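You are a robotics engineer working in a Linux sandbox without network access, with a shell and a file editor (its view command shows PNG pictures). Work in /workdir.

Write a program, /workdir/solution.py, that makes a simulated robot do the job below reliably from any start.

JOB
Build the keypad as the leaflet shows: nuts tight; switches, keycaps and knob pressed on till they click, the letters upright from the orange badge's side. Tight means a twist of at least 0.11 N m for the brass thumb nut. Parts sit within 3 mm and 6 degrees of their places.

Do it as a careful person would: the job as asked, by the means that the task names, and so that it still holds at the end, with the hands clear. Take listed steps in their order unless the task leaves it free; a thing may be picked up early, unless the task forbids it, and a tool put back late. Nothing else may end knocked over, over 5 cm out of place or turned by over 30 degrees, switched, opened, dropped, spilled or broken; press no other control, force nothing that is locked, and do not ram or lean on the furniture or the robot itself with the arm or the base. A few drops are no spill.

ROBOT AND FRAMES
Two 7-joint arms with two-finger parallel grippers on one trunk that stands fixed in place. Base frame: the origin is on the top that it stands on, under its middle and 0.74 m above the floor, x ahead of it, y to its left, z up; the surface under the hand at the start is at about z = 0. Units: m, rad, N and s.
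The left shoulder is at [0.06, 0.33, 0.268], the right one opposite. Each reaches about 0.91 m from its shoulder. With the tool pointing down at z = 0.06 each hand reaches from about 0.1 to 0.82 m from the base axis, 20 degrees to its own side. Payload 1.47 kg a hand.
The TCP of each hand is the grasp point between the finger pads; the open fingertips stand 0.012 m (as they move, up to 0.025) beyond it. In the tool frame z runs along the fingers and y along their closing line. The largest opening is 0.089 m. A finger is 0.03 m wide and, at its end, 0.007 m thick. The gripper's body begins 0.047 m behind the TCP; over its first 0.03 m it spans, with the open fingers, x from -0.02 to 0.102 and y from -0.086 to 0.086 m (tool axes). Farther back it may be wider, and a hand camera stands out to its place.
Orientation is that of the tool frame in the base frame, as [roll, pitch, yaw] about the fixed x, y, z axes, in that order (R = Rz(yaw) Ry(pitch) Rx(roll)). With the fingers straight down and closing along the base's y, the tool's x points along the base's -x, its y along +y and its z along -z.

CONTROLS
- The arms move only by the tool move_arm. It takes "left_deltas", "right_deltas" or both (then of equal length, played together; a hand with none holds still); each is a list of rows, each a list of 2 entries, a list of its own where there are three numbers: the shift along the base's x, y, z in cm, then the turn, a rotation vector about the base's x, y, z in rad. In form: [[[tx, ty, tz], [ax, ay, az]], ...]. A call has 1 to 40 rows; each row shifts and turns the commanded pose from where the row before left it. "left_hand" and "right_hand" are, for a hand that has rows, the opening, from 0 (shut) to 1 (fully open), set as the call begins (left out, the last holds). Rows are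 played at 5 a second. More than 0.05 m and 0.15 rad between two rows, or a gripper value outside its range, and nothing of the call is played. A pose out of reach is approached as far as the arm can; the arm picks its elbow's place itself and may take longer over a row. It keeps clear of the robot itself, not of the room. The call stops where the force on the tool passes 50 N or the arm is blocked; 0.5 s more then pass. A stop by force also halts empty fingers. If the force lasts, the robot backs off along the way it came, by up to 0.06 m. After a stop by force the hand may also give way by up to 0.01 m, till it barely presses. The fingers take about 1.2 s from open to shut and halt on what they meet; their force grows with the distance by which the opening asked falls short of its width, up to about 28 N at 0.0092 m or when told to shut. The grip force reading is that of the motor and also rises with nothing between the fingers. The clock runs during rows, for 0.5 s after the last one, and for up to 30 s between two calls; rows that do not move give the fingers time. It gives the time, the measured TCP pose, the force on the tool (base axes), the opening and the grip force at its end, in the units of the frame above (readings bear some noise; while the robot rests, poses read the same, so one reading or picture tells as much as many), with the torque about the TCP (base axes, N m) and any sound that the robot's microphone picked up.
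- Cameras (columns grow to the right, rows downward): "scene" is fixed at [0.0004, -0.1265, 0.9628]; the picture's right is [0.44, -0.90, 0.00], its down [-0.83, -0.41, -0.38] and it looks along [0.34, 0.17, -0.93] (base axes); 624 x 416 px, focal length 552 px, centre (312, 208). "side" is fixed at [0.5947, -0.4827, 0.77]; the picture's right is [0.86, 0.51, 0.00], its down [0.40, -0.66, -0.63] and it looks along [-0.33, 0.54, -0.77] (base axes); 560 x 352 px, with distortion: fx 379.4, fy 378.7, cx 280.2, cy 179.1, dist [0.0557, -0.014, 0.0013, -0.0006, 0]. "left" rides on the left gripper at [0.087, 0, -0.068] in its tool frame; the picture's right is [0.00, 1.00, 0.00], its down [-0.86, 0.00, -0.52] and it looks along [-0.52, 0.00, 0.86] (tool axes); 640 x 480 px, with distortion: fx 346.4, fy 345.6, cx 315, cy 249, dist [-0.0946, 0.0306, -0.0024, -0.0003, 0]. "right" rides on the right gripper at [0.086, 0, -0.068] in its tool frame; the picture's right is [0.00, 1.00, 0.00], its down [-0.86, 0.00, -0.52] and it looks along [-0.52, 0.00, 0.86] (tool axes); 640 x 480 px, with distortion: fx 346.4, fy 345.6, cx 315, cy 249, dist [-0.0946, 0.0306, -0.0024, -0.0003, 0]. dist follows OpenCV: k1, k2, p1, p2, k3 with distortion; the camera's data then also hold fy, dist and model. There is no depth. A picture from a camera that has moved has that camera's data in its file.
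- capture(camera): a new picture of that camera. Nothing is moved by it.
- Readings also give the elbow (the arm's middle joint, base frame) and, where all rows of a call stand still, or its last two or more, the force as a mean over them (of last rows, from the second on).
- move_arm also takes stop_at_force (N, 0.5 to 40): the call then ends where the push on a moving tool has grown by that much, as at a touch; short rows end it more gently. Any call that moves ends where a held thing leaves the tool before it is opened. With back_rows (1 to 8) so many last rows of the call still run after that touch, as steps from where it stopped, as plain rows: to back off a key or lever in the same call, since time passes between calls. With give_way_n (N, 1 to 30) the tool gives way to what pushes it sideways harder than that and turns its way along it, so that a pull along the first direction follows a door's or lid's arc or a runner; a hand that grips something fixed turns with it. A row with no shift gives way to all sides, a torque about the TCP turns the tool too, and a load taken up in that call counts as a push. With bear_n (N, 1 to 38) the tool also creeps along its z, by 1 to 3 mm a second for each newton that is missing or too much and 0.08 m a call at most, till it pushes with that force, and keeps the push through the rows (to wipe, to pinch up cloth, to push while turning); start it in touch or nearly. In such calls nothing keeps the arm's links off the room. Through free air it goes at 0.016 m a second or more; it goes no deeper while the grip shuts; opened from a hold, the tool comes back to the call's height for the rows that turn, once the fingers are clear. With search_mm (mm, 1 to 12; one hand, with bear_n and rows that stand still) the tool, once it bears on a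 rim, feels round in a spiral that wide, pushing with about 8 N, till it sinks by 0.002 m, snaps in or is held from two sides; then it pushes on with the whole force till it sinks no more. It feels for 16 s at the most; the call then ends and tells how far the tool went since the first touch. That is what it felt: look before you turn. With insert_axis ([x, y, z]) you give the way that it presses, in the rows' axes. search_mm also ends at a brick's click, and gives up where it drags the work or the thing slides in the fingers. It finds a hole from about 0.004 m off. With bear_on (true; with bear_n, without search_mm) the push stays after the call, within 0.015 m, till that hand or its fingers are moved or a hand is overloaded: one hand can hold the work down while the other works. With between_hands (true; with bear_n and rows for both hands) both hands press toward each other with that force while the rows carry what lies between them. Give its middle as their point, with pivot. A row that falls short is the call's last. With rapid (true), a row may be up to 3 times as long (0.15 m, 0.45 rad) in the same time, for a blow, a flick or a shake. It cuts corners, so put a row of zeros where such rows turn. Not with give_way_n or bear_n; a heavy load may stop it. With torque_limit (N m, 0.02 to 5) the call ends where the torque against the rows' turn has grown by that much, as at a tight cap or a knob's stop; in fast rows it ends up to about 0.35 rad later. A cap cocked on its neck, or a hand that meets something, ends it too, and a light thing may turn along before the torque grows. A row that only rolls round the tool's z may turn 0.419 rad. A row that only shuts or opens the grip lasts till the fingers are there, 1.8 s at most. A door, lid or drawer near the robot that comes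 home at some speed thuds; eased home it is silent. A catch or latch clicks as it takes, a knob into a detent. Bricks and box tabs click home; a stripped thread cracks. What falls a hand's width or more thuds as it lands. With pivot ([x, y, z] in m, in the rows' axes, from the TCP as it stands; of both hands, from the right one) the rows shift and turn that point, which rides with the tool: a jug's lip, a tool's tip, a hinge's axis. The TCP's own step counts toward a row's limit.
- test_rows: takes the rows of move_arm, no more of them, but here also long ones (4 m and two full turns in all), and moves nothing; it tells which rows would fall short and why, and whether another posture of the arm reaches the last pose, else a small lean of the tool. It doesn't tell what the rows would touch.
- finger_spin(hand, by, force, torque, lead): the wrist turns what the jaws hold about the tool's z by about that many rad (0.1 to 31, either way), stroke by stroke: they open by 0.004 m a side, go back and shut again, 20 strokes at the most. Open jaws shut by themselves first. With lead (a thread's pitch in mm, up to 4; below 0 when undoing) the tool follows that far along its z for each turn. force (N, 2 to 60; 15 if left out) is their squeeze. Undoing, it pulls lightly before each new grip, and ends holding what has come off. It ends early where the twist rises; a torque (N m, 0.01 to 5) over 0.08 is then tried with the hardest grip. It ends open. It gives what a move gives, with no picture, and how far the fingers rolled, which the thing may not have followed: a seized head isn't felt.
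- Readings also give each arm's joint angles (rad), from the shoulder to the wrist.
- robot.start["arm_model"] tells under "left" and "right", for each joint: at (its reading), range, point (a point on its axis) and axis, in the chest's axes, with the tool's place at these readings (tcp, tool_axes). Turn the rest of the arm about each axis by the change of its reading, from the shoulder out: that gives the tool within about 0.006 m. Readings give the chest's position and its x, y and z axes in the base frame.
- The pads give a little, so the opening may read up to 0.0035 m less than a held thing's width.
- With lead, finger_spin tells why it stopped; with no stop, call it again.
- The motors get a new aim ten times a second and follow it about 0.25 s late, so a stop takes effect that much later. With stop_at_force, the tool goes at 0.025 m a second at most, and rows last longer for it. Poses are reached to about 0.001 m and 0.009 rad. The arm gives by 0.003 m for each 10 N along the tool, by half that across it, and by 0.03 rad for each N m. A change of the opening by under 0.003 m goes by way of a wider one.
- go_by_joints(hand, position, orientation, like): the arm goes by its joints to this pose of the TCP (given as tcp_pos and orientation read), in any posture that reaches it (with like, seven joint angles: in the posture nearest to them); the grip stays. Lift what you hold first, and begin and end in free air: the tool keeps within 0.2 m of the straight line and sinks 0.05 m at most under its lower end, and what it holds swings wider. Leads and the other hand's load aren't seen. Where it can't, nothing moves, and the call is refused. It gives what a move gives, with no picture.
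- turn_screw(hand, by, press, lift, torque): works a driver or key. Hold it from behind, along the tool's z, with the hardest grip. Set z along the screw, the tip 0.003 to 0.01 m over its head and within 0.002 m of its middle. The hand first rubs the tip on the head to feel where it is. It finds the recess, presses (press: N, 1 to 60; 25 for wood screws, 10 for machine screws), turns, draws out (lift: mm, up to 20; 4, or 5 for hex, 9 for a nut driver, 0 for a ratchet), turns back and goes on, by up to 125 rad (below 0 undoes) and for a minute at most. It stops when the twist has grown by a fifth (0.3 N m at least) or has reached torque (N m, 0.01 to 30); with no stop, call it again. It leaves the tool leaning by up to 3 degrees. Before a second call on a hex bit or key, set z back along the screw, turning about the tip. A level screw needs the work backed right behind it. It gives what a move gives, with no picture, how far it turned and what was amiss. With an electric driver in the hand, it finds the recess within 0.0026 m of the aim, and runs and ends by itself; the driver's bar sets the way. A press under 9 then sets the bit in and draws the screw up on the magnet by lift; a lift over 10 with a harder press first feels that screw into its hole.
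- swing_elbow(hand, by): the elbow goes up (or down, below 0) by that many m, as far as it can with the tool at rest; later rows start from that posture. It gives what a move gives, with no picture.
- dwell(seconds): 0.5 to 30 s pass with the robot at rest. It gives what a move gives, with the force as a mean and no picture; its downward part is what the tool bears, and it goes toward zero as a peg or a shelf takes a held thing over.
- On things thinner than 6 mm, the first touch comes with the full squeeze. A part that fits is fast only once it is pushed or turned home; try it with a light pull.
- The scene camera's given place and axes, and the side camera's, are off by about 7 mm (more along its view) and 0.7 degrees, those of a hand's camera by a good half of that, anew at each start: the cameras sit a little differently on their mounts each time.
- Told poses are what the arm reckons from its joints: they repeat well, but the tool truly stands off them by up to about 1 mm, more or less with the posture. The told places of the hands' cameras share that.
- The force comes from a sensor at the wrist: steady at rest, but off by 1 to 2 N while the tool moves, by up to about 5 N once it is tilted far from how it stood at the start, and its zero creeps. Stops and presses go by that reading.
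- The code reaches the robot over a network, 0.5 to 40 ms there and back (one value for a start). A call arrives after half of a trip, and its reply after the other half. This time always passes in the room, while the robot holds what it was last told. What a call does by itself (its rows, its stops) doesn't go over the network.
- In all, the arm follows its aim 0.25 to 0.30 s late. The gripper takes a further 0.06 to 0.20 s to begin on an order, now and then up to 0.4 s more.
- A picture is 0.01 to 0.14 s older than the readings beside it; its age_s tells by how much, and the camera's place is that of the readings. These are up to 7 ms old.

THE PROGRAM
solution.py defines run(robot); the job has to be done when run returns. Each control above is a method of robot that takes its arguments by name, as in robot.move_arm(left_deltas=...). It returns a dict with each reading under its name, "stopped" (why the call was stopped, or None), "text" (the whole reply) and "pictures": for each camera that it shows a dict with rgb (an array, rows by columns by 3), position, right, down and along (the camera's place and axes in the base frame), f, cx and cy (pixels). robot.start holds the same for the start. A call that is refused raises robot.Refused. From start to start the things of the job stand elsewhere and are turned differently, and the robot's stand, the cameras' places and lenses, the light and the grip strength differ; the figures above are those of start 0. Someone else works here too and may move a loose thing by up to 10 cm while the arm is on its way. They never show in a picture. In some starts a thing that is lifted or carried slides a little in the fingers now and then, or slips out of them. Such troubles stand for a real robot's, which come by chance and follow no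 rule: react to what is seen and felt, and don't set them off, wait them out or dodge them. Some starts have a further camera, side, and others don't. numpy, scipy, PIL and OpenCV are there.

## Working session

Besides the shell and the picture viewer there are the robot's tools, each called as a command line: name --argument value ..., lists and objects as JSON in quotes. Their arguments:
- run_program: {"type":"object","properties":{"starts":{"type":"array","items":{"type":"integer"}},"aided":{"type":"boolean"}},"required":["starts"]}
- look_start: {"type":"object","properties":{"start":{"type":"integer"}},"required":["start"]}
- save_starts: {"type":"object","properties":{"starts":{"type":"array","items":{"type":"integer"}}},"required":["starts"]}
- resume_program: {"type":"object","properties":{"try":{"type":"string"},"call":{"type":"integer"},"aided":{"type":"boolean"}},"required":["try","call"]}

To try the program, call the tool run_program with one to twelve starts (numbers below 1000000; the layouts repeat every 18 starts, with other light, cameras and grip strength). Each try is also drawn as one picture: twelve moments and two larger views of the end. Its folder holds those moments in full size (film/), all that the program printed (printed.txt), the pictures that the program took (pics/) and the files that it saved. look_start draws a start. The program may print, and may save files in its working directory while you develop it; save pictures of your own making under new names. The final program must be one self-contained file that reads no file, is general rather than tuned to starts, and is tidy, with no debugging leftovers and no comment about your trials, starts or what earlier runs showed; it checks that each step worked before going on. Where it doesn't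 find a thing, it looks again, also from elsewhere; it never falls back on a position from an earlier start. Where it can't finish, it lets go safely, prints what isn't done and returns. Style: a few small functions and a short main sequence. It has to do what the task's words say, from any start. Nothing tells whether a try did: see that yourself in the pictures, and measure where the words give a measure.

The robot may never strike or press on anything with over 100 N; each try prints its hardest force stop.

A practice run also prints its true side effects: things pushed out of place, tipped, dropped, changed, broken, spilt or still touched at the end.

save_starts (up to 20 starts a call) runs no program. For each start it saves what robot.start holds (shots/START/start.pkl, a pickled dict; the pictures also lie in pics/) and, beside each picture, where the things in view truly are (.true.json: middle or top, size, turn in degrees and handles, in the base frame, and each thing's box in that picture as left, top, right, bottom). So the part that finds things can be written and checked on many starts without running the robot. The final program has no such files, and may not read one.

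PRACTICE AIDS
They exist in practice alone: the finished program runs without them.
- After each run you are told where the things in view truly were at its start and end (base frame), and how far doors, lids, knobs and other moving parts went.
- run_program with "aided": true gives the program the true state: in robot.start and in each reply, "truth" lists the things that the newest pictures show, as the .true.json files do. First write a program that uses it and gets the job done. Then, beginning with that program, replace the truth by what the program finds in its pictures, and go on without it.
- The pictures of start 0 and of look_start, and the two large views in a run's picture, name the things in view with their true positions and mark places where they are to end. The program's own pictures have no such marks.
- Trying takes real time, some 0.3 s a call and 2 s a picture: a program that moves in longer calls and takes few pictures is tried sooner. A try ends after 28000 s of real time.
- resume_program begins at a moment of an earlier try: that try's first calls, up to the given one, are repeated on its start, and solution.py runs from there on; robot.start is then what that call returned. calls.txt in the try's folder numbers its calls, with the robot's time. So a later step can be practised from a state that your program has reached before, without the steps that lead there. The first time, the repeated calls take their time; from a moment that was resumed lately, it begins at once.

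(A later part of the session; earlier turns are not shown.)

```bash
cd /workdir && ls dev && wc -l dev/p*.py && cat dev/mk.sh && cat dev/p1_geometry.py
```

```text
e1.py
f.sh
fake.py
lab.py
load.py
mk.sh
nonut.py
o.sh
p1_geometry.py
p2_view.py
p3_room.py
p4_find.py
p5_arm.py
p6_grasp.py
p7_job.py
pv.py
s.sh
spy.py
t.py
t2.py
tri.py
  267 dev/p1_geometry.py
  192 dev/p2_view.py
   57 dev/p3_room.py
  199 dev/p4_find.py
  247 dev/p5_arm.py
   98 dev/p6_grasp.py
  302 dev/p7_job.py
   14 dev/pv.py
 1376 total
#!/bin/bash
cd /workdir; cat dev/p[0-9]_*.py > solution.py; for f in "$@"; do cat dev/$f.py >> solution.py; done; python3 -m py_compile solution.py; wc -l solution.py
"""Builds the shortcut keypad: foam, circuit board, plate, nuts, switches, keycaps and knob."""
import re
from functools import cached_property, lru_cache

import cv2
import numpy as np
from numpy.linalg import inv, norm
from scipy.spatial import ConvexHull
from scipy.spatial.transform import Rotation

MM, DEG = 0.001, np.pi / 180
X, Y, Z = np.eye(3)


class Trouble(Exception):
    """A step did not work out."""


# ------------------------------------------------------------------ poses (most take whole stacks)

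def pose(at=(0, 0, 0), turn=(0, 0, 0)):
    """A 4x4 pose from a place and a rotation vector."""
    at, turn = np.broadcast_arrays(np.asarray(at, float), np.asarray(turn, float))
    T = np.zeros(at.shape[:-1] + (4, 4))
    T[..., :3, :3] = Rotation.from_rotvec(turn.reshape(-1, 3).copy()).as_matrix().reshape(at.shape + (3,))
    T[..., :3, 3], T[..., 3, 3] = at, 1
    return T


def along(axis, length):
    return pose(np.multiply.outer(length, axis))


def about(axis, angle):
    return pose(turn=np.multiply.outer(angle, axis))


def with_axes(at, axes):
    return pose(at, Rotation.from_matrix(np.transpose(axes)).as_rotvec())


def apply(T, points):
    moved = np.atleast_2d(points) @ np.swapaxes(T[..., :3, :3], -1, -2) + T[..., None, :3, 3]
    return moved if np.ndim(points) > 1 else moved[..., 0, :]


def turn_between(A, B):
    return Rotation.from_matrix(B[..., :3, :3] @ np.swapaxes(A[..., :3, :3], -1, -2)).as_rotvec()


def tilt(T):
    return np.arccos(np.clip(T[..., 2, 2], -1, 1))


def level(T):
    """The same pose with its z axis set plumb."""
    return pose(T[..., :3, 3]) @ about(Z, np.arctan2(T[..., 1, 0] - T[..., 0, 1], T[..., 0, 0] + T[..., 1, 1]))


def unit(v):
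    return v / np.maximum(norm(v, axis=-1, keepdims=True), 1e-12)


def grid(*axes):
    return np.stack(np.meshgrid(*axes, indexing='ij'), -1).reshape(-1, len(axes))


def turns(count):
    return np.arange(count) * 2 * np.pi / count


DOWN = about(Y, np.pi)


# ------------------------------------------------------------------ shapes (given in mm)

def ring(z, w, d=None, corner=0.0, at=(0, 0)):
    """A rounded rectangle w by d at height z; a circle if d is None."""
    if d is None:
        xy = w / 2 * 1.004 * np.c_[np.cos(turns(24)), np.sin(turns(24))]
    else:
        xy = np.array([(sx * (w / 2 - corner + corner * np.cos(a)), sy * (d / 2 - corner + corner * np.sin(a)))
                       for sx in (-1, 1) for sy in (-1, 1) for a in np.linspace(0, np.pi / 2, 4)])
    return np.c_[xy + at, np.full(len(xy), z)] * MM


class Solid:
    """A convex body of one paint: the hull of some points."""

    def __init__(self, paint, *points):
        hull = ConvexHull(np.unique(np.vstack(points).round(7), axis=0))
        self.paint, self.corners = paint, hull.points[hull.vertices]
        self.middle, self.half = (hull.max_bound + hull.min_bound) / 2, (hull.max_bound - hull.min_bound) / 2
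        self.faces, self.normals = hull.points[hull.simplices], hull.equations[:, :3]
        self.planes = np.unique(hull.equations.round(6), axis=0)
        f, k = np.nonzero(hull.neighbors > np.arange(len(hull.simplices))[:, None])
        sides = np.stack([self.normals[f], self.normals[hull.neighbors[f, k]]], 1)
        ends = np.stack([self.faces[f, (k + 1) % 3], self.faces[f, (k + 2) % 3]], 1)
        bend = (sides[:, 0] * sides[:, 1]).sum(1)
        self.sides, self.ends, self.sharp = sides[bend < 0.9999], ends[bend < 0.9999], bend[bend < 0.9999] < 0.8

    def edges(self, eye):
        """Points and directions along the outline and the creases that face the eye."""
        step = np.clip(self.half.max() / 11, 0.5 * MM, 3 * MM)
        facing = np.einsum('ijk,ik->ij', self.sides, eye - self.ends[:, 0]) > 0
        ends = self.ends[(facing.sum(1) == 1) | (facing.all(1) & self.sharp)]
        run = ends[:, 1] - ends[:, 0]
        length = norm(run, axis=1)
        total = np.cumsum(length)
        marks = np.arange(step / 2, length.sum(), step)
        i = np.searchsorted(total, marks).clip(max=len(total) - 1)
        return np.c_[ends[i, 1] - run[i] * ((total[i] - marks) / length[i])[:, None], unit(run[i])]

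    def surface(self, step):
        """Points all over the faces, about a step apart, and their normals."""
        a, sides = self.faces[:, 0], self.faces[:, 1:] - self.faces[:, :1]
        total = np.cumsum(norm(np.cross(sides[:, 0], sides[:, 1]), axis=1) / 2) / step ** 2
        marks = np.arange(0.5, total[-1])
        i, uv = np.searchsorted(total, marks), np.outer(marks, [0.7549, 0.5698]) % 1
        uv = np.where(uv.sum(1, keepdims=True) > 1, 1 - uv, uv)
        return a[i] + np.einsum('ij,ijk->ik', uv, sides[i]), self.normals[i]

    @cached_property
    def skin(self):
        return np.vstack([self.corners, self.surface(self.half.max() / 5)[0]])

    def distance(self, points, within):
        """At least how far the points lie outside the body; worked out closely only within that reach."""
        out = np.abs(points - self.middle) - self.half
        out = norm(np.maximum(out, 0), axis=-1) + np.minimum(out.max(-1), 0)
        near = out < within
        out[near] = np.maximum(out[near], (points[near] @ self.planes[:, :3].T + self.planes[:, 3]).max(-1))
        return out

    def hides(self, eye, points, margin):
        """Which points lie behind or inside the body, grown by the margin."""
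        n, c = self.planes[:, :3], self.planes[:, 3] - margin
        start = eye @ n.T + c
        rate = points @ n.T + c - start
        t = -start / np.where(np.abs(rate) < 1e-12, 1e-12, rate)
        return np.where(rate < 0, t, 0).max(-1) < np.minimum(np.where(rate >= 0, t, 1).min(-1), 1)


class Shape:
    """Solids that move as one."""

    def __init__(self, *solids):
        self.solids, self.bodies = solids, [solid for solid in solids if solid.paint != 'hole']
        self.skin = np.vstack([solid.skin for solid in self.bodies])
        self.hull = Solid(None, *(solid.corners for solid in solids))
        self.middle, self.half = self.hull.middle, self.hull.half

    def joined(self, other, T):
        return Shape(*self.solids, *(Solid(solid.paint, apply(T, solid.corners)) for solid in other.solids))

    def hides(self, eye, points, margin):
        hidden = self.hull.hides(eye, points, margin)
        if hidden.any():
            hidden[hidden] = np.any([solid.hides(eye, points[hidden], margin) for solid in self.bodies], 0)
        return hidden

    @lru_cache(None)
    def speckles(self, count):
        """About so many points on the outer faces, with their normals, by paint. Upright steel only mirrors."""
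        step, found = np.sqrt(sum(ConvexHull(solid.corners).area for solid in self.bodies) / count), {}
        for solid in self.bodies:
            points, normals = solid.surface(step)
            gaps = [other.distance(points + out * normals, MM) for other in self.solids for out in (0.03 * MM, 1.2 * MM)]
            shown = (np.min(gaps, 0) > 0) & ((solid.paint != 'steel') | (np.abs(normals[:, 2]) > 0.9))
            found.setdefault(solid.paint, []).extend(np.c_[points, normals][shown])
        return {paint: np.float32(rows) for paint, rows in found.items() if rows}


class Thing:
    """Something in the room, and where it was last seen."""

    def __init__(self, kind, T, shape=None):
        self.kind, self.pose, self.shape = kind, T, shape or SHAPES[kind]

    @property
    def centre(self):
        return apply(self.pose, self.shape.middle)


def prism(paint, z0, z1, *outline, **where):
    return Solid(paint, ring(z0, *outline, **where), ring(z1, *outline, **where))


def mark(paint, z, *outline, **where):
    """A hole or an inlay in a face at height z."""
    return prism(paint, z - 0.04, z + 0.04, *outline, **where)


def strip(paint, thickness, *fittings):
    return Shape(prism(paint, 0, thickness, 196, 42, 3), *(mark('hole', thickness, 5.5, at=at) for at in STUDS), *fittings)


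def keycap(paint):
    return Shape(Solid(paint, ring(0, 18, 18, 1.3), ring(8.5, 17.5, 17.5, 1.6), ring(12, 15.2, 15.2, 1.7)),
                 mark('hole', 0, 5.8, 5.8))


def finger_plate(y0, y1, y1_behind, width, z0, z1, corner):
    pad = ring(y0, width, z0 - z1, corner, at=(0, (z0 + z1) / 2))[:, [0, 2, 1]]
    back = pad.copy()
    back[:, 1] = np.interp(pad[:, 2] / MM, [z1, z0], [y1_behind, y1]) * MM
    return Solid('robot', pad, back)


# A thing's origin is in the middle of its underside; x is the reading direction and y points away from the badge.
STUDS, KEYS, SHAFT = [(-87, 7), (87, 7)], [(-58 + 21 * i, 0) for i in range(5)], (55, 0)
CAPS = ['red', 'green', 'yellow', 'blue', 'white']
SHAPES = {
    'base': Shape(prism('steel', 0, 10.8, 199.6, 51.4, 4),
                  *(Solid('steel', ring(11, 4.8, at=at), ring(25.5, 4.8, at=at), ring(26.6, 3, at=at)) for at in STUDS)),
    'foam': strip('foam', 3),
    'circuit': strip('green', 1.6, prism('steel', 1.6, 5.8, 12, 12, at=SHAFT), prism('steel', 5.8, 19, 6, at=SHAFT)),
    'plate': strip('purple', 5, *(mark('hole', 5, 14, 14, at=at) for at in KEYS), mark('hole', 5, 14.7, 14.7, at=SHAFT)),
    'nut': Shape(prism('brass', 0, 3, 12.5), Solid('brass', ring(3, 17.7), ring(9.8, 17.7), ring(10.6, 16)),
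                 mark('hole', 10.6, 5.6), mark('hole', 0, 5.6)),
    'switch': Shape(prism('black', 0, 4.5, 13.7, 13.7), prism('black', 4.5, 4.8, 14.7, 14.7),
                    Solid('white', ring(4.8, 14.7, 14.7, 1), ring(9.9, 13.8, 13.8, 1), ring(10.7, 12.4, 12.4, 1)),
                    prism('red', 10.7, 11.2, 6.3, 6.3), prism('red', 11.2, 15.8, 3.6, 3.6, 1.5)),
    'knob': Shape(Solid('black', ring(0, 19.5), ring(14.3, 19.5), ring(15.8, 17.4)), mark('steel', 15.8, 16.2),
                  mark('hole', 0, 6.5)),
    **{colour: keycap(colour) for colour in CAPS},
    'board': Shape(prism('wood', 0, 8, 560, 250, 8), *(prism('wood', 8, 17, 6, 26, at=(x, 88)) for x in (-125, -15, 95, 205)),
                   *(prism('wood', 8, 17, 26, 6, at=(-238, y)) for y in (-45, 65))),
    'leaflet': Shape(Solid('paper', ring(0, 422, 200, at=(0, 97)), ring(262, 422, 3, at=(0, 149)))),
    # The robot's camera stand and the columns of its arms, in the base frame.
    'trunk': Shape(prism('robot', 0, 45, 102), prism('robot', 45, 92, 72), prism('robot', 90, 106, 190, 58, 6, at=(-22, 0)),
                   Solid('robot', ring(100, 36, at=(-2, 0)), ring(700, 36, at=(-150, 0))),
                   *(prism('robot', 0, top, w, at=(60, y)) for y in (-330, 330) for top, w in ((12, 127), (330, 96)))),
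}

# A finger's origin is in the middle of its pad's end, with y pointing outward.
FINGER = Shape(finger_plate(0, 2, 2, 28, -1, -37.1, 0.6), finger_plate(2, 6.7, 8.35, 32.6, 0, -38, 3),
               finger_plate(5, 13.85, 13.95, 16.9, -11.1, -45, 0.3),
               Solid('robot', *[ring(x, 11.9, at=(10.95, -45.4))[:, [2, 0, 1]] for x in (-13.8, 13.8)]))
LINKAGE = Shape(Solid('robot', MM * np.array([(x, y, z) for x in (-15, 15) for y, z in
                                              ((3, -44), (18, -45), (42, -58), (42, -85), (-12, -85))])))
OPEN = 88.9 * MM


def tip_reach(width):
    """How far the fingertips stand beyond the TCP at this opening."""
    return -31.9 * MM + np.sqrt((56.3 * MM) ** 2 - (width / 2 - 8.6 * MM) ** 2)


def finger_poses(width):
    return about(Z, turns(2)) @ pose([0, width / 2, tip_reach(width)])


def balls(points, radius):
    return np.concatenate([points, np.broadcast_to(radius, points.shape[:-1])[..., None]], -1)


@lru_cache(300)
def hand_balls(width):
    """Balls (x, y, z, radius) in the tool frame that cover the hand, with a margin where it is bulky."""
    finger = np.vstack([grid(np.linspace(-14, 14, 7), [0, 7], [-4, -9, -15, -22, -30]), grid(np.linspace(-14, 14, 7), [1, 6.7], [0]),
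                        grid([-16.3, 16.3], [2, 7], [-2, -6, -12, -20, -30]), grid([-8, 0, 8], [14], [-11, -16, -22, -30])]) * MM
    side = width / MM * 0.35 + 40
    body = [balls(grid([0], [-side, side], [-62, -85]), 21), balls(grid([0], [8 - side, side - 8], [-48]), 19),
            balls(grid([0], [-22, 22], [-78, -105, -130]), 39), balls(grid([-40], [-12, 12], [-100]), 25),
            balls(np.array([(90, 0, -80), (88, 0, -95), (60, 0, -115)]), 25), balls(grid([0], [0], [-165, -205, -240]), 53)]
    return np.vstack([balls(apply(finger_poses(width), finger).reshape(-1, 3), 0), np.vstack(body) * MM])
```

```bash
cd /workdir && cat dev/p2_view.py dev/p3_room.py
```

```text
# ---------------------------------------------------------------- pictures

# Each paint's log brightness, warmth and greenness, and how far these may be off.
PAINTS = {
    'mat': [(4.55, -0.38, 0.075), (0.7, 0.15, 0.06)], 'wood': [(4.85, 0.61, 0.1), (0.7, 0.16, 0.06)],
    'red': [(4.35, 1.15, -0.4), (1, 0.65, 0.3)], 'green': [(4.35, -0.2, 0.68), (0.9, 0.5, 0.45)],
    'yellow': [(4.55, 1.65, 0.6), (0.9, 0.7, 0.35)], 'blue': [(4.4, -0.95, -0.01), (0.9, 0.45, 0.1)],
    'white': [(5.3, 0.13, 0.045), (0.85, 0.22, 0.07)], 'black': [(3.3, 0.1, 0.07), (0.8, 0.9, 0.15)],
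    'brass': [(4.7, 0.95, 0.28), (1.2, 0.55, 0.13)], 'steel': [(5.2, 0.13, 0.045), (1, 0.22, 0.07)],
    'foam': [(4.1, 0.08, 0.03), (0.45, 0.2, 0.07)], 'purple': [(4.8, -0.22, -0.35), (0.8, 0.3, 0.2)],
    'orange': [(4.7, 1.4, 0.1), (1.2, 0.6, 0.22)], 'mustard': [(4.3, 1.45, 0.55), (1.3, 0.8, 0.38)],
    'paper': [(5.2, 0.15, 0.05), (0.9, 0.3, 0.1)],
}


def sample(image, uv, how=cv2.INTER_LINEAR):
    """The image's values at pixel places of any shape."""
    flat = np.asarray(uv, np.float32).reshape(-1, 2)
    block = np.resize(flat, (len(flat) // 512 + 1, 512, 2))
    values = cv2.remap(image, block, None, how, borderMode=cv2.BORDER_REPLICATE)
    return values.reshape(-1, *image.shape[2:])[:len(flat)].reshape(*np.shape(uv)[:-1], *image.shape[2:])


def even_tones(rgb):
    """Log brightness, warmth and greenness, with the light evened out by way of the mat and the wood in view."""
    tones = np.log(rgb + 6) @ np.float32([[1 / 3, 1, -0.5], [1 / 3, 0, 1], [1 / 3, -1, -0.5]])
    off = tones[::4, ::4] - np.float32([PAINTS[paint][0] for paint in ('mat', 'wood')])[:, None, None]
    cast = np.zeros(3)
    for gate in ((1, 0.25, 0.08), (1, 0.15, 0.06), (1.3, 0.14, 0.05)):
        weight = np.exp(-(np.square(np.square((off - cast) / gate))).sum(3, keepdims=True)) + 1e-9
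        cast = (off * weight).sum((0, 1, 2)) / weight.sum()
    light = np.concatenate([off * weight, weight], 3).sum(0)
    light = cv2.GaussianBlur(light, (0, 0), 3) + 0.05 * cv2.GaussianBlur(light, (0, 0), 12) + 0.005 * light.mean((0, 1))
    return tones - cv2.resize(np.float32(light[..., :3] / light[..., 3:]), rgb.shape[1::-1])


class View:
    """A hand camera's picture, with the pose of the tool that carried the camera."""

    def __init__(self, picture, tool, mount, width):
        self.rgb = picture['rgb'].astype(np.float32)
        self.focal = np.array([picture['f'], picture.get('fy', picture['f'])])
        self.centre = np.array([picture['cx'], picture['cy']])
        self.dist = np.array(picture.get('dist', np.zeros(5)))
        self.camera = tool @ mount
        self.eye = self.camera[:3, 3]
        self.fingers = [Thing('finger', tool @ F, shape) for F in finger_poses(width) for shape in (FINGER, LINKAGE)]
        self.unexplained, self.maps = None, {}

    @cached_property
    def likeness(self):
        """For each paint, how well each pixel matches it, from 0 to 100."""
        tones = cv2.split(even_tones(self.rgb))
        misses = {paint: sum(cv2.pow((tone - middle) / half, 6) for tone, middle, half in zip(tones, *box))
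                  for paint, box in PAINTS.items()}
        misses['brass'] = np.where(self.rgb[..., 0] > 242, np.minimum(misses['brass'], 0.6), misses['brass'])  # glare
        return {paint: np.int8(100 / (1 + miss)) for paint, miss in misses.items()}

    def explain(self, things):
        """From now on, what these things and the fingers account for is no evidence of anything else."""
        masks = {}
        for thing in self.fingers + things:
            for solid in thing.shape.bodies:
                points = apply(thing.pose, solid.skin)
                uv = self.project(points[(points - self.eye) @ self.camera[:3, 2] > 0.02])
                if solid.paint != 'wood' and self.shows(uv, -40).any():
                    mask = masks.setdefault(solid.paint, np.zeros(self.rgb.shape[:2], np.uint8))
                    cv2.fillConvexPoly(mask, cv2.convexHull(uv.round().astype(np.int32)), 1)
        self.unexplained, self.maps = np.ones(self.rgb.shape[:2], bool), {}
        self.unexplained[[0, -1]] = self.unexplained[:, [0, -1]] = False
        for paint, mask in masks.items():
            theirs = True if paint in ('robot', 'paper') else self.likeness[paint] > 15
            self.unexplained &= ~(theirs & (cv2.dilate(mask, np.ones((7, 7))) > 0))

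    def pixels(self, points):
        """The flat index of the pixel where each point shows; of one on the border, if it lies outside."""
        u, v = np.moveaxis(self.project(points) + 0.5, -1, 0).astype(np.int32)
        height, width = self.rgb.shape[:2]
        return v.clip(0, height - 1) * width + u.clip(0, width - 1)

    def evidence(self, paint, pixels):
        """How much these pixels speak for the paint (up to 1) or against it (down to -1)."""
        if paint not in self.maps:
            match = self.likeness[paint] / np.float32(100)
            ground = np.maximum(self.likeness['mat'], self.likeness['wood'] * (paint != 'wood')) / np.float32(100)
            self.maps[paint] = np.int8(100 * self.unexplained * (match * (1 - 0.7 * ground) - (1 - match) * (0.4 + 0.6 * ground)))
        return self.maps[paint].take(pixels) / np.float32(100)

    def project(self, points):
        q = (points - self.eye.astype(points.dtype)) @ self.camera[:3, :3].astype(points.dtype)
        x, y = (np.clip(q[..., k] / np.maximum(q[..., 2], 1e-3), -1.6, 1.6) for k in (0, 1))
        k1, k2, p1, p2, k3 = self.dist.tolist()
        r2 = x * x + y * y
        gain = 1 + r2 * (k1 + r2 * (k2 + r2 * k3))
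        return np.stack([x * gain + 2 * p1 * x * y + p2 * (r2 + 2 * x * x),
                         y * gain + p1 * (r2 + 2 * y * y) + 2 * p2 * x * y], -1) * self.focal + self.centre

    def shows(self, uv, border=5):
        return ((uv > border) & (uv < np.array(self.rgb.shape[1::-1]) - 1 - border)).all(-1)

    def edge_points(self, shape, T, blockers=()):
        """The shape's visible edge points in its own frame, with their pixels and normals there."""
        eye = apply(inv(T), self.eye)
        found = np.vstack([solid.edges(eye) for solid in shape.solids])
        found = found[self.shows(self.project(apply(T, found[:, :3])))]
        found = found[~shape.hides(eye, found[:, :3], -0.02 * MM)]
        for thing in blockers:
            local = inv(thing.pose)
            found = found[~thing.shape.hides(apply(local, self.eye), apply(local @ T, found[:, :3]), 0.7 * MM)]
        uv = self.project(apply(T, found[:, :3]))
        run = unit(self.project(apply(T, found[:, :3] + 0.1 * MM * found[:, 3:])) - uv)
        return found[:, :3], uv, np.c_[run[:, 1], -run[:, 0]]

    def nearest_edges(self, uv, normal, radius):
        """The shift along each normal to the picture's edge there, and how clear that edge is, from 0 to 1."""
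        steps = np.arange(-radius - 1, radius + 1.1, 0.5)
        line = uv[:, None] + steps[:, None] * normal[:, None]
        across = np.c_[-normal[:, 1], normal[:, 0]][:, None]
        profile = sum(sample(self.rgb, line + k * across, cv2.INTER_CUBIC) for k in (-1, 0, 1)) / 3
        slope = norm(profile[:, 2:] - profile[:, :-2], axis=2) / np.sqrt(profile.mean((1, 2)) / 80 + 0.1)[:, None]
        shift, height = best_peak(slope, np.sqrt(slope) * np.exp(-(steps[1:-1] / radius) ** 2))
        return shift, np.clip(height / 12, 0, 1) ** 2

    def finger_edges(self, finger, uv, normal, radius):
        """The same for the outline of a finger, where the picture steps from dark to bright."""
        mask = np.zeros(self.rgb.shape[:2], np.float32)
        for solid in FINGER.solids:
            cv2.fillConvexPoly(mask, cv2.convexHull(self.project(apply(finger, solid.corners)).round().astype(np.int32)), 1)
        outward = np.trunc(1.1 * (sample(mask, uv - 2.5 * normal) - sample(mask, uv + 2.5 * normal)))
        steps = np.arange(-radius - 3, radius + 3.1, 0.5)
        grey = sample(self.rgb, uv[:, None] + steps[:, None] * (outward[:, None] * normal)[:, None], cv2.INTER_CUBIC).mean(2)
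        inside, outside, rise = grey[:, :-12], grey[:, 12:], grey[:, 7:-5] - grey[:, 5:-7]
        shift, height = best_peak(rise, rise / (inside + 20) * (outside > 1.5 * inside + 8))
        return outward * shift, 1.0 * (height > 5)


def best_peak(curves, merit):
    """For curves sampled each half pixel about a middle: the place and height of the peak with the most merit."""
    before, peak, after = curves[:, :-2], curves[:, 1:-1], curves[:, 2:]
    merit = merit[:, 1:-1] * (peak >= before) * (peak > after)
    best = np.arange(len(curves)), merit.argmax(1)
    fraction = 0.5 * (before - after)[best] / np.minimum((before - 2 * peak + after)[best], -1e-6)
    return (best[1] - merit.shape[1] // 2 + np.clip(fraction, -1, 1)) / 2, peak[best] * (merit[best] > 0)


def edge_rates(view, frame, points, uv, normal):
    """How far the edge points shift along their normals for a small motion of the frame on which they ride."""
    rate = np.stack([((view.project(apply(frame, points + 1e-5 * e)) - uv) * normal).sum(1) / 1e-5 for e in (X, Y, Z)], 1)
    return np.c_[rate, np.cross(points, rate)]


def robust_step(rows, radius, slack, moved):
    """The motion that best explains rows of (rates, shifts, weights), held back by the slack about the first guess,
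    and the share of the edges that agree with it."""
    J, shift, weight = (np.concatenate(column) for column in zip(*rows))
    stiffness, step = 1 / np.square(slack), np.zeros(6)
    for scale in (1.0, 0.6, 0.4, 0.3, 0.25, 0.25):
        w = weight / (1 + ((shift - J @ step) / (scale * radius)) ** 2) ** 2 / (0.5 * radius) ** 2
        step = np.linalg.solve(J.T @ (J * w[:, None]) + np.diag(stiffness), J.T @ (w * shift) - stiffness * moved)
    return step, np.sum(weight * (np.abs(shift - J @ step) < 0.9)) / max(len(shift), 40)


def fit_edges(views, shape, T, slack, blockers=(), radii=(7, 5, 4, 3, 2, 2)):
    """Refines a pose on the pictures' edges. Gives it and the share of its edges that were found."""
    moved, share = np.zeros(6), 0.0
    for radius in radii:
        rows = []
        for view in views:
            points, uv, normal = view.edge_points(shape, T, [*view.fingers, *blockers])
            rows.append((edge_rates(view, T, points, uv, normal), *view.nearest_edges(uv, normal, radius)))
        change, share = robust_step(rows, radius, slack, moved)
        T, moved = T @ pose(change[:3], change[3:]), moved + change
    return T, share


def fit_mount(shots, mount):
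    """Finds where the camera truly sits on the hand, from its fingers in shots of (picture, opening).
    Gives the mount and the share of the fingers' edges that were found."""
    moved, share = np.zeros(6), 0.0
    for radius in (30, 24, 18, 12, 8, 5, 3, 2, 2, 2):
        rows = []
        for picture, width in shots:
            view = View(picture, pose(), mount, width)
            for finger in finger_poses(width):
                points, uv, normal = view.edge_points(FINGER, finger)
                rates = -edge_rates(view, mount, apply(inv(mount) @ finger, points), uv, normal)
                rows.append((rates, *view.finger_edges(finger, uv, normal, radius)))
        change, share = robust_step(rows, radius, [4 * MM] * 3 + [0.005] * 3, moved)
        mount, moved = mount @ pose(change[:3], change[3:]), moved + change
    return mount, share


# ------------------------------------------------------------------ the room

CELL = 2 * MM
TABLE = grid(np.arange(0, 0.62, CELL), np.arange(-0.6, 0.599, CELL), [0]).reshape(-1, 600, 3)


class Room:
    """All that the arms have to keep clear of. The parts that are fitted count as the base's own shape."""

    def __init__(self):
        self.trunk = Thing('trunk', pose())
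        self.things, self.fitted, self.mistakes = [self.trunk], [], []

    def all(self, *kinds):
        return [thing for thing in self.things if thing.kind in kinds]

    def but(self, *things):
        return [thing for thing in self.things if thing not in things]

    @property
    def keypad(self):
        if not self.all('base'):
            raise Trouble('the base is not to be seen')
        return self.all('base')[0]

    def ground(self, points):
        """The height of the table or the board under the points."""
        return sum(8 * MM * (np.abs(apply(inv(board.pose), points))[..., :2] < board.shape.half[:2]).all(-1)
                   for board in self.all('board'))

    def clearance(self, spheres, ignore=(), within=12 * MM):
        """The least gap between each stack of balls and the room, as far as it is under the reach given."""
        points, radii = spheres[..., :3], spheres[..., 3]
        gap = np.minimum.reduce([points[..., 2], 0.6 - np.abs(points[..., 1]), 0.64 - points[..., 0], radii + within]) - radii
        for thing in self.but(*ignore):
            reach = np.abs(thing.pose[:3, :3]) @ thing.shape.half + within
            near = np.logical_and.reduce([np.abs(points[..., k] - thing.centre[k]) < reach[k] + radii for k in range(3)])
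            if near.any():
                local, r = apply(inv(thing.pose), points[near]), radii[near]
                gap[near] = np.minimum.reduce([gap[near]] + [s.distance(local, r + within) - r for s in thing.shape.bodies])
        return gap.min(-1, initial=within)

    def hidden(self, eyes, point):
        """From which of the eyes something tall stands before the point."""
        rays = point + np.linspace(0.25, 1, 12)[:, None] * (eyes - point)[:, None]
        return self.clearance(balls(rays, 9 * MM)) < 0

    def leeway(self, points):
        """How far the flat and empty ground reaches around each point."""
        free = np.uint8(cv2.Laplacian(self.ground(TABLE), -1) == 0)
        for thing in self.things:
            for solid in thing.shape.bodies[thing.kind == 'board':]:
                cells = (apply(thing.pose, solid.corners) - TABLE[0, 0])[:, [1, 0]] / CELL
                cv2.fillConvexPoly(free, cv2.convexHull(cells.round().astype(np.int32)), 0)
        return sample(cv2.distanceTransform(free, cv2.DIST_L2, 5), (points - TABLE[0, 0])[..., [1, 0]] / CELL) * CELL
```

```bash
cd /workdir && cat dev/p5_arm.py
```

```text
# ------------------------------------------------------------------ arms

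class Arm:
    """The kinematics of one arm, for a whole stack of postures at once."""

    def __init__(self, start, side):
        model, chest = start['arm_model'][side], np.array(start['chest position'])
        self.at, self.range = np.array(model['at']), np.array(model['range'])
        self.points, self.axes = model['point'] + chest, unit(np.array(model['axis']))
        self.tool = with_axes(model['tcp'] + chest, model['tool_axes'])

    def place(self, q):
        """The tool's pose, a point on each joint's axis and that axis."""
        T, points, axes = np.tile(np.eye(4), (len(q), 1, 1)), [], []
        for point, axis, angle in zip(self.points, self.axes, (q - self.at).T):
            points.append(apply(T, point))
            axes.append(T[:, :3, :3] @ axis)
            T = T @ pose(point) @ about(axis, angle) @ pose(-point)
        return T @ self.tool, np.stack(points, 1), np.stack(axes, 1)

    def solve(self, T, swivel=0.0):
        """Postures with the elbow up for these tool poses, and how far each is from a joint's limit."""
        out = T[:, :3, 3] - 0.2 * T[:, :3, 2] - self.points[0]
        q = np.tile([0, 0, swivel, 2.0, 0, 1.14, 0], (len(T), 1))
        q[:, 0] = self.axes[0, 2] * np.arctan2(out[:, 1], out[:, 0])
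        now, _, axes = self.place(q)
        q[:, 6] = np.arctan2((np.cross(now[:, :3, 0], T[:, :3, 0]) * axes[:, 6]).sum(1), (now * T)[:, :3, 0].sum(1))
        for _ in range(14):
            now, points, axes = self.place(q)
            error = np.c_[T[:, :3, 3] - now[:, :3, 3], 0.3 * turn_between(now, T)]
            J = np.concatenate([np.cross(axes, now[:, None, :3, 3] - points), 0.3 * axes], 2)
            J[:, 2] = 0
            step = (J @ np.linalg.solve(J.swapaxes(1, 2) @ J + 1e-4 * np.eye(6), error[..., None]))[..., 0]
            q = q + step / np.maximum(1, np.abs(step).max(1, keepdims=True) / 0.5)
        q[:, [0, 4, 6]] = (q[:, [0, 4, 6]] + np.pi) % (2 * np.pi) - np.pi
        spare = np.minimum(q - self.range[:, 0], self.range[:, 1] - q).min(1)
        return q, np.where(norm(error, axis=1) < MM, spare, -1)

    def balls(self, q):
        """Balls over the elbow, the forearm and the wrist."""
        points = self.place(q)[1]
        forearm = points[:, 3:4] + np.linspace(0, 1, 5)[:, None] * (points[:, 5:6] - points[:, 3:4])
        return balls(forearm, [0.105, 0.08, 0.065, 0.06, 0.06])


# Where the camera is meant to sit on the hand, the joints' margin, the least height for travel, the fingers' play.
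MOUNT = with_axes([86.6 * MM, 0, -67.7 * MM], [[0, 1, 0], [-0.856, 0, -0.517], [-0.517, 0, 0.856]])
SPARE, HEADROOM, PLAY = 0.025, 32 * MM, 7 * MM


def hand_pose(at, yaw=0.0, lean=0.0):
    """Fingers down; at yaw 0 the camera is on the robot's side, and a lean above 0 raises it."""
    return pose(at) @ about(Z, yaw) @ DOWN @ about(Y, lean)


def backed(T, length=20 * MM):
    return T @ along(Z, -length)


def hover(T):
    """Where the hand waits before it closes in on a pose."""
    return along(Z, 30 * MM) @ backed(T)


class Hand:
    """One arm with its gripper and camera. Its load sits at the pose 'hold' in the tool frame."""

    def __init__(self, robot, side, room):
        self.robot, self.side, self.room, self.arm = robot, side, room, Arm(robot.start, side)
        self.sign = 1 if side == 'left' else -1
        self.reply, self.mount, self.other, self.parked = robot.start, MOUNT, None, True
        self.aim, self.load, self.hold = self.tool, None, None

    def read(self, name):
        return np.array(self.reply[f'{self.side}_{name}'])

    @property
    def tool(self):
        return pose(self.read('tcp_pos'), Rotation.from_euler('xyz', self.read('orientation')).as_rotvec())

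    @property
    def width(self):
        return float(self.read('width'))

    @property
    def clicked(self):
        return bool(re.search('heard.*(snap|click)', self.reply['text']))

    def picture(self):
        return self.robot.capture(camera=self.side)['pictures'][self.side]

    def look(self):
        return View(self.picture(), self.tool, self.mount, self.width)

    def line(self, *stops, step=25 * MM, opening=None, **options):
        """Moves straight from pose to pose. Tells whether it got to the last."""
        rows = []
        for start, stop in zip((self.aim, *stops), stops):
            shift, turn = stop[:3, 3] - start[:3, 3], turn_between(start, stop)
            count = int(np.clip(np.ceil(max(norm(shift) / step, norm(turn) / 0.14)), 1, 40 // len(stops)))
            rows += [[(100 * shift / count).tolist(), (turn / count).tolist()]] * count
        if opening is not None:
            options[self.side + '_hand'] = float(np.clip(opening / OPEN, 0, 1))
        self.reply = self.robot.move_arm(**{self.side + '_deltas': rows}, **options)
        arrived = not self.reply['stopped'] and 'out of reach' not in self.reply['text']
        self.aim = stops[-1] if arrived and 'search_mm' not in options else self.tool
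        return arrived

    def grip(self, opening):
        self.line(self.aim, opening=opening)

    def advance(self, length, force, step=1 * MM):
        """Moves along the fingers, or back, till that force is met. Tells whether it went all the way."""
        return self.line(self.aim @ along(Z, length), step=step, stop_at_force=force)

    def withdraw(self):
        return self.line(backed(self.aim), hover(self.aim), step=10 * MM, stop_at_force=18)

    def settle(self, T, span):
        """Comes down to the pose, over again till the play of the joints is made up for across that span."""
        aim = T
        for _ in range(3):
            self.line(backed(aim, 8 * MM), aim, step=5 * MM)
            miss, turn = T[:3, 3] - self.tool[:3, 3], turn_between(self.tool, T)
            if norm(miss[:2]) + span * abs(turn[2]) < 0.35 * MM:
                break
            aim = pose(aim[:3, 3] + 0.7 * miss, 0.7 * turn) @ pose(-aim[:3, 3]) @ aim

    def release(self):
        """Lets go of the load and draws back."""
        self.grip(min(self.width + PLAY, OPEN))
        self.load.pose = self.tool @ self.hold
        self.room.things.append(self.load)
        self.load = None
        self.withdraw()

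    def can_pass(self, q, T):
        """For each posture, whether the arm, the hand and its load have room to travel there."""
        own = hand_balls(round(self.width, 3))
        if self.load:
            own = np.vstack([own, balls(apply(self.hold, self.load.shape.skin), 0)])
        points = apply(T, own[:, :3])
        hand = self.room.clearance(balls(points, np.maximum(own[:, 3], 10 * MM)))
        arm = self.room.clearance(self.arm.balls(q), [self.room.trunk])
        return (hand > 0) & (arm > 0) & (points[..., 2].min(-1) > HEADROOM)

    def ways(self, goal):
        """Ways from here to a posture that keep clear of the room, the shortest first."""
        start = self.read('joint angles')
        home = self.arm.solve(hand_pose([[0.3, 0.17 * self.sign, 0.2]], np.pi))[0][0]
        middle = (start + goal) / 2
        detours = [[np.r_[(middle + share * (home - middle))[:6], roll]]
                   for share in (0.3, 1) for roll in (middle[6], start[6], goal[6])]
        for way in [[], *detours, [np.r_[home[:6], start[6]], np.r_[home[:6], goal[6]]]]:
            q = np.vstack([np.linspace(a, b, int(np.abs(b - a).max() / 0.05) + 3) for a, b in zip([start, *way], [*way, goal])])
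            q = q[np.minimum(np.abs(q - start).max(1), np.abs(q - goal).max(1)) > 0.05]
            if not len(q) or self.can_pass(q, self.arm.place(q)[0]).all():
                yield [*way, goal]

    def travel(self, T):
        """Goes through free air to the pose. Tells whether a way was found."""
        if not self.other.parked:
            self.other.park()
        for way in self.ways(self.arm.solve(T[None])[0][0]):
            for posture, stop in zip(way, [*self.arm.place(np.array(way))[0][:-1], T]):
                try:
                    self.reply = self.robot.go_by_joints(
                        hand=self.side, position=stop[:3, 3].tolist(), like=posture.tolist(),
                        orientation=Rotation.from_matrix(stop[:3, :3]).as_euler('xyz').tolist())
                except self.robot.Refused:
                    return False
                self.aim, self.parked = self.tool if self.reply['stopped'] else stop, False
                if self.reply['stopped']:
                    raise Trouble(f'the {self.side} arm was stopped: {self.reply["stopped"]}')
            return True
        return False

    def go(self, poses, costs=0.0):
        """Travels to the best of the poses that can be reached."""
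        q, spare = self.arm.solve(poses)
        good = np.argsort(costs + 0.1 * norm(q - self.read('joint angles'), axis=1))
        good = good[spare[good] > SPARE][:200]
        if not any(self.travel(poses[i]) for i in good[self.can_pass(q[good], poses[good])][:10]):
            raise Trouble(f'the {self.side} arm finds no way to where it is needed')

    def park(self):
        self.go(hand_pose([0.27, 0.44 * self.sign, 0.27], turns(8)))
        self.parked = True

    def crowding(self, poses, widths, part=None):
        """A cost for closing in on each pose and drawing back, with the fingers shut to the width and with them loose:
        low where there is room, endless where there is none."""
        q, spare = self.arm.solve(np.vstack([poses, hover(poses)]))
        spare = np.minimum(spare - SPARE, self.room.clearance(self.arm.balls(q), [self.room.trunk]))
        good, costs = np.flatnonzero(spare.reshape(2, -1).min(0) > 0), np.full(len(poses), np.inf)
        costs[good] = 0
        for play, ignore in ((PLAY, []), (0, [part])):
            good = np.flatnonzero(costs < np.inf)
            if len(good):
                own = np.array([hand_balls(width) for width in (np.broadcast_to(widths, costs.shape)[good] + play).round(3)])[:, None]
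                path = np.concatenate([backed(poses[good, None], np.array([0, 4, 10, 20]) * MM), hover(poses[good, None])], 1)
                gaps = self.room.clearance(balls(apply(path, own[..., :3]), own[..., 3]), ignore, within=5 * MM) / MM
                gap = gaps[:, 1:].min(1)
                costs[good] += np.where((gaps[:, 0] > -0.8) & (gap > 0.8), np.maximum(3 - gap, 0) / 3, np.inf)
        return costs

    def options(self, poses, widths, costs, part=None):
        """A few of the cheapest poses on which the hand can close in, as (cost, index)."""
        order, found = np.argsort(costs)[:np.isfinite(costs).sum()][:3000], []
        for batch in np.split(order, range(100, len(order), 100)):
            if len(batch) and not (len(found) > 5 and costs[batch[0]] > min(found)[0] - 0.2):
                total = costs[batch] + self.crowding(poses[batch], np.broadcast_to(widths, costs.shape)[batch], part)
                found += [option for option in zip(total, batch) if option[0] < np.inf]
        return sorted(found)[:8]

    def approach(self, poses, costs):
        """Carries the load to just short of the best of the poses, and gives its index."""
        for _, i in self.options(poses, self.width, costs + 0.1 * norm(turn_between(self.aim, poses), axis=1)):
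            if self.travel(hover(poses[i])):
                return i
        raise Trouble(f'the {self.side} hand finds no room where it is needed')

    def look_at(self, point, distance, shun, noise):
        """A close picture of the point, if possible from another side than the eyes to be shunned."""
        yaw, lean, ray, extra = grid(turns(12), np.array([0, -20, 20, 35]) * DEG, np.array([28, 42]) * DEG, [0, 0.015, 0.04, 0.1]).T
        sight = np.c_[-np.sin(ray), 0 * ray, np.cos(ray)] * (distance + extra)[:, None]
        poses = hand_pose(point, yaw, lean) @ pose(-sight - self.mount[:3, 3])
        eyes = apply(poses, self.mount[:3, 3])
        rays = unit(eyes - point)
        costs = 12 * extra + np.abs(lean) + 3 * np.abs(np.arccos(rays[:, 2]) - 28 * DEG) + 9 * self.room.hidden(eyes, point)
        for eye in shun:
            costs += 4 * np.maximum(0.8 - norm(rays - unit(eye - point), axis=1), 0)
        self.go(poses, costs + noise(len(poses)))
        return self.look()

    def calibrate(self):
        """Learns from pictures of its own fingers where the camera sits."""
        shots = []
        for opening in (22 * MM, 50 * MM, OPEN):
            self.grip(opening)
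            shots.append((self.picture(), self.width))
        mount, share = fit_mount(shots, MOUNT)
        if share < 0.2:
            raise Trouble(f'the {self.side} camera does not show the fingers well')
        self.mount = mount
```

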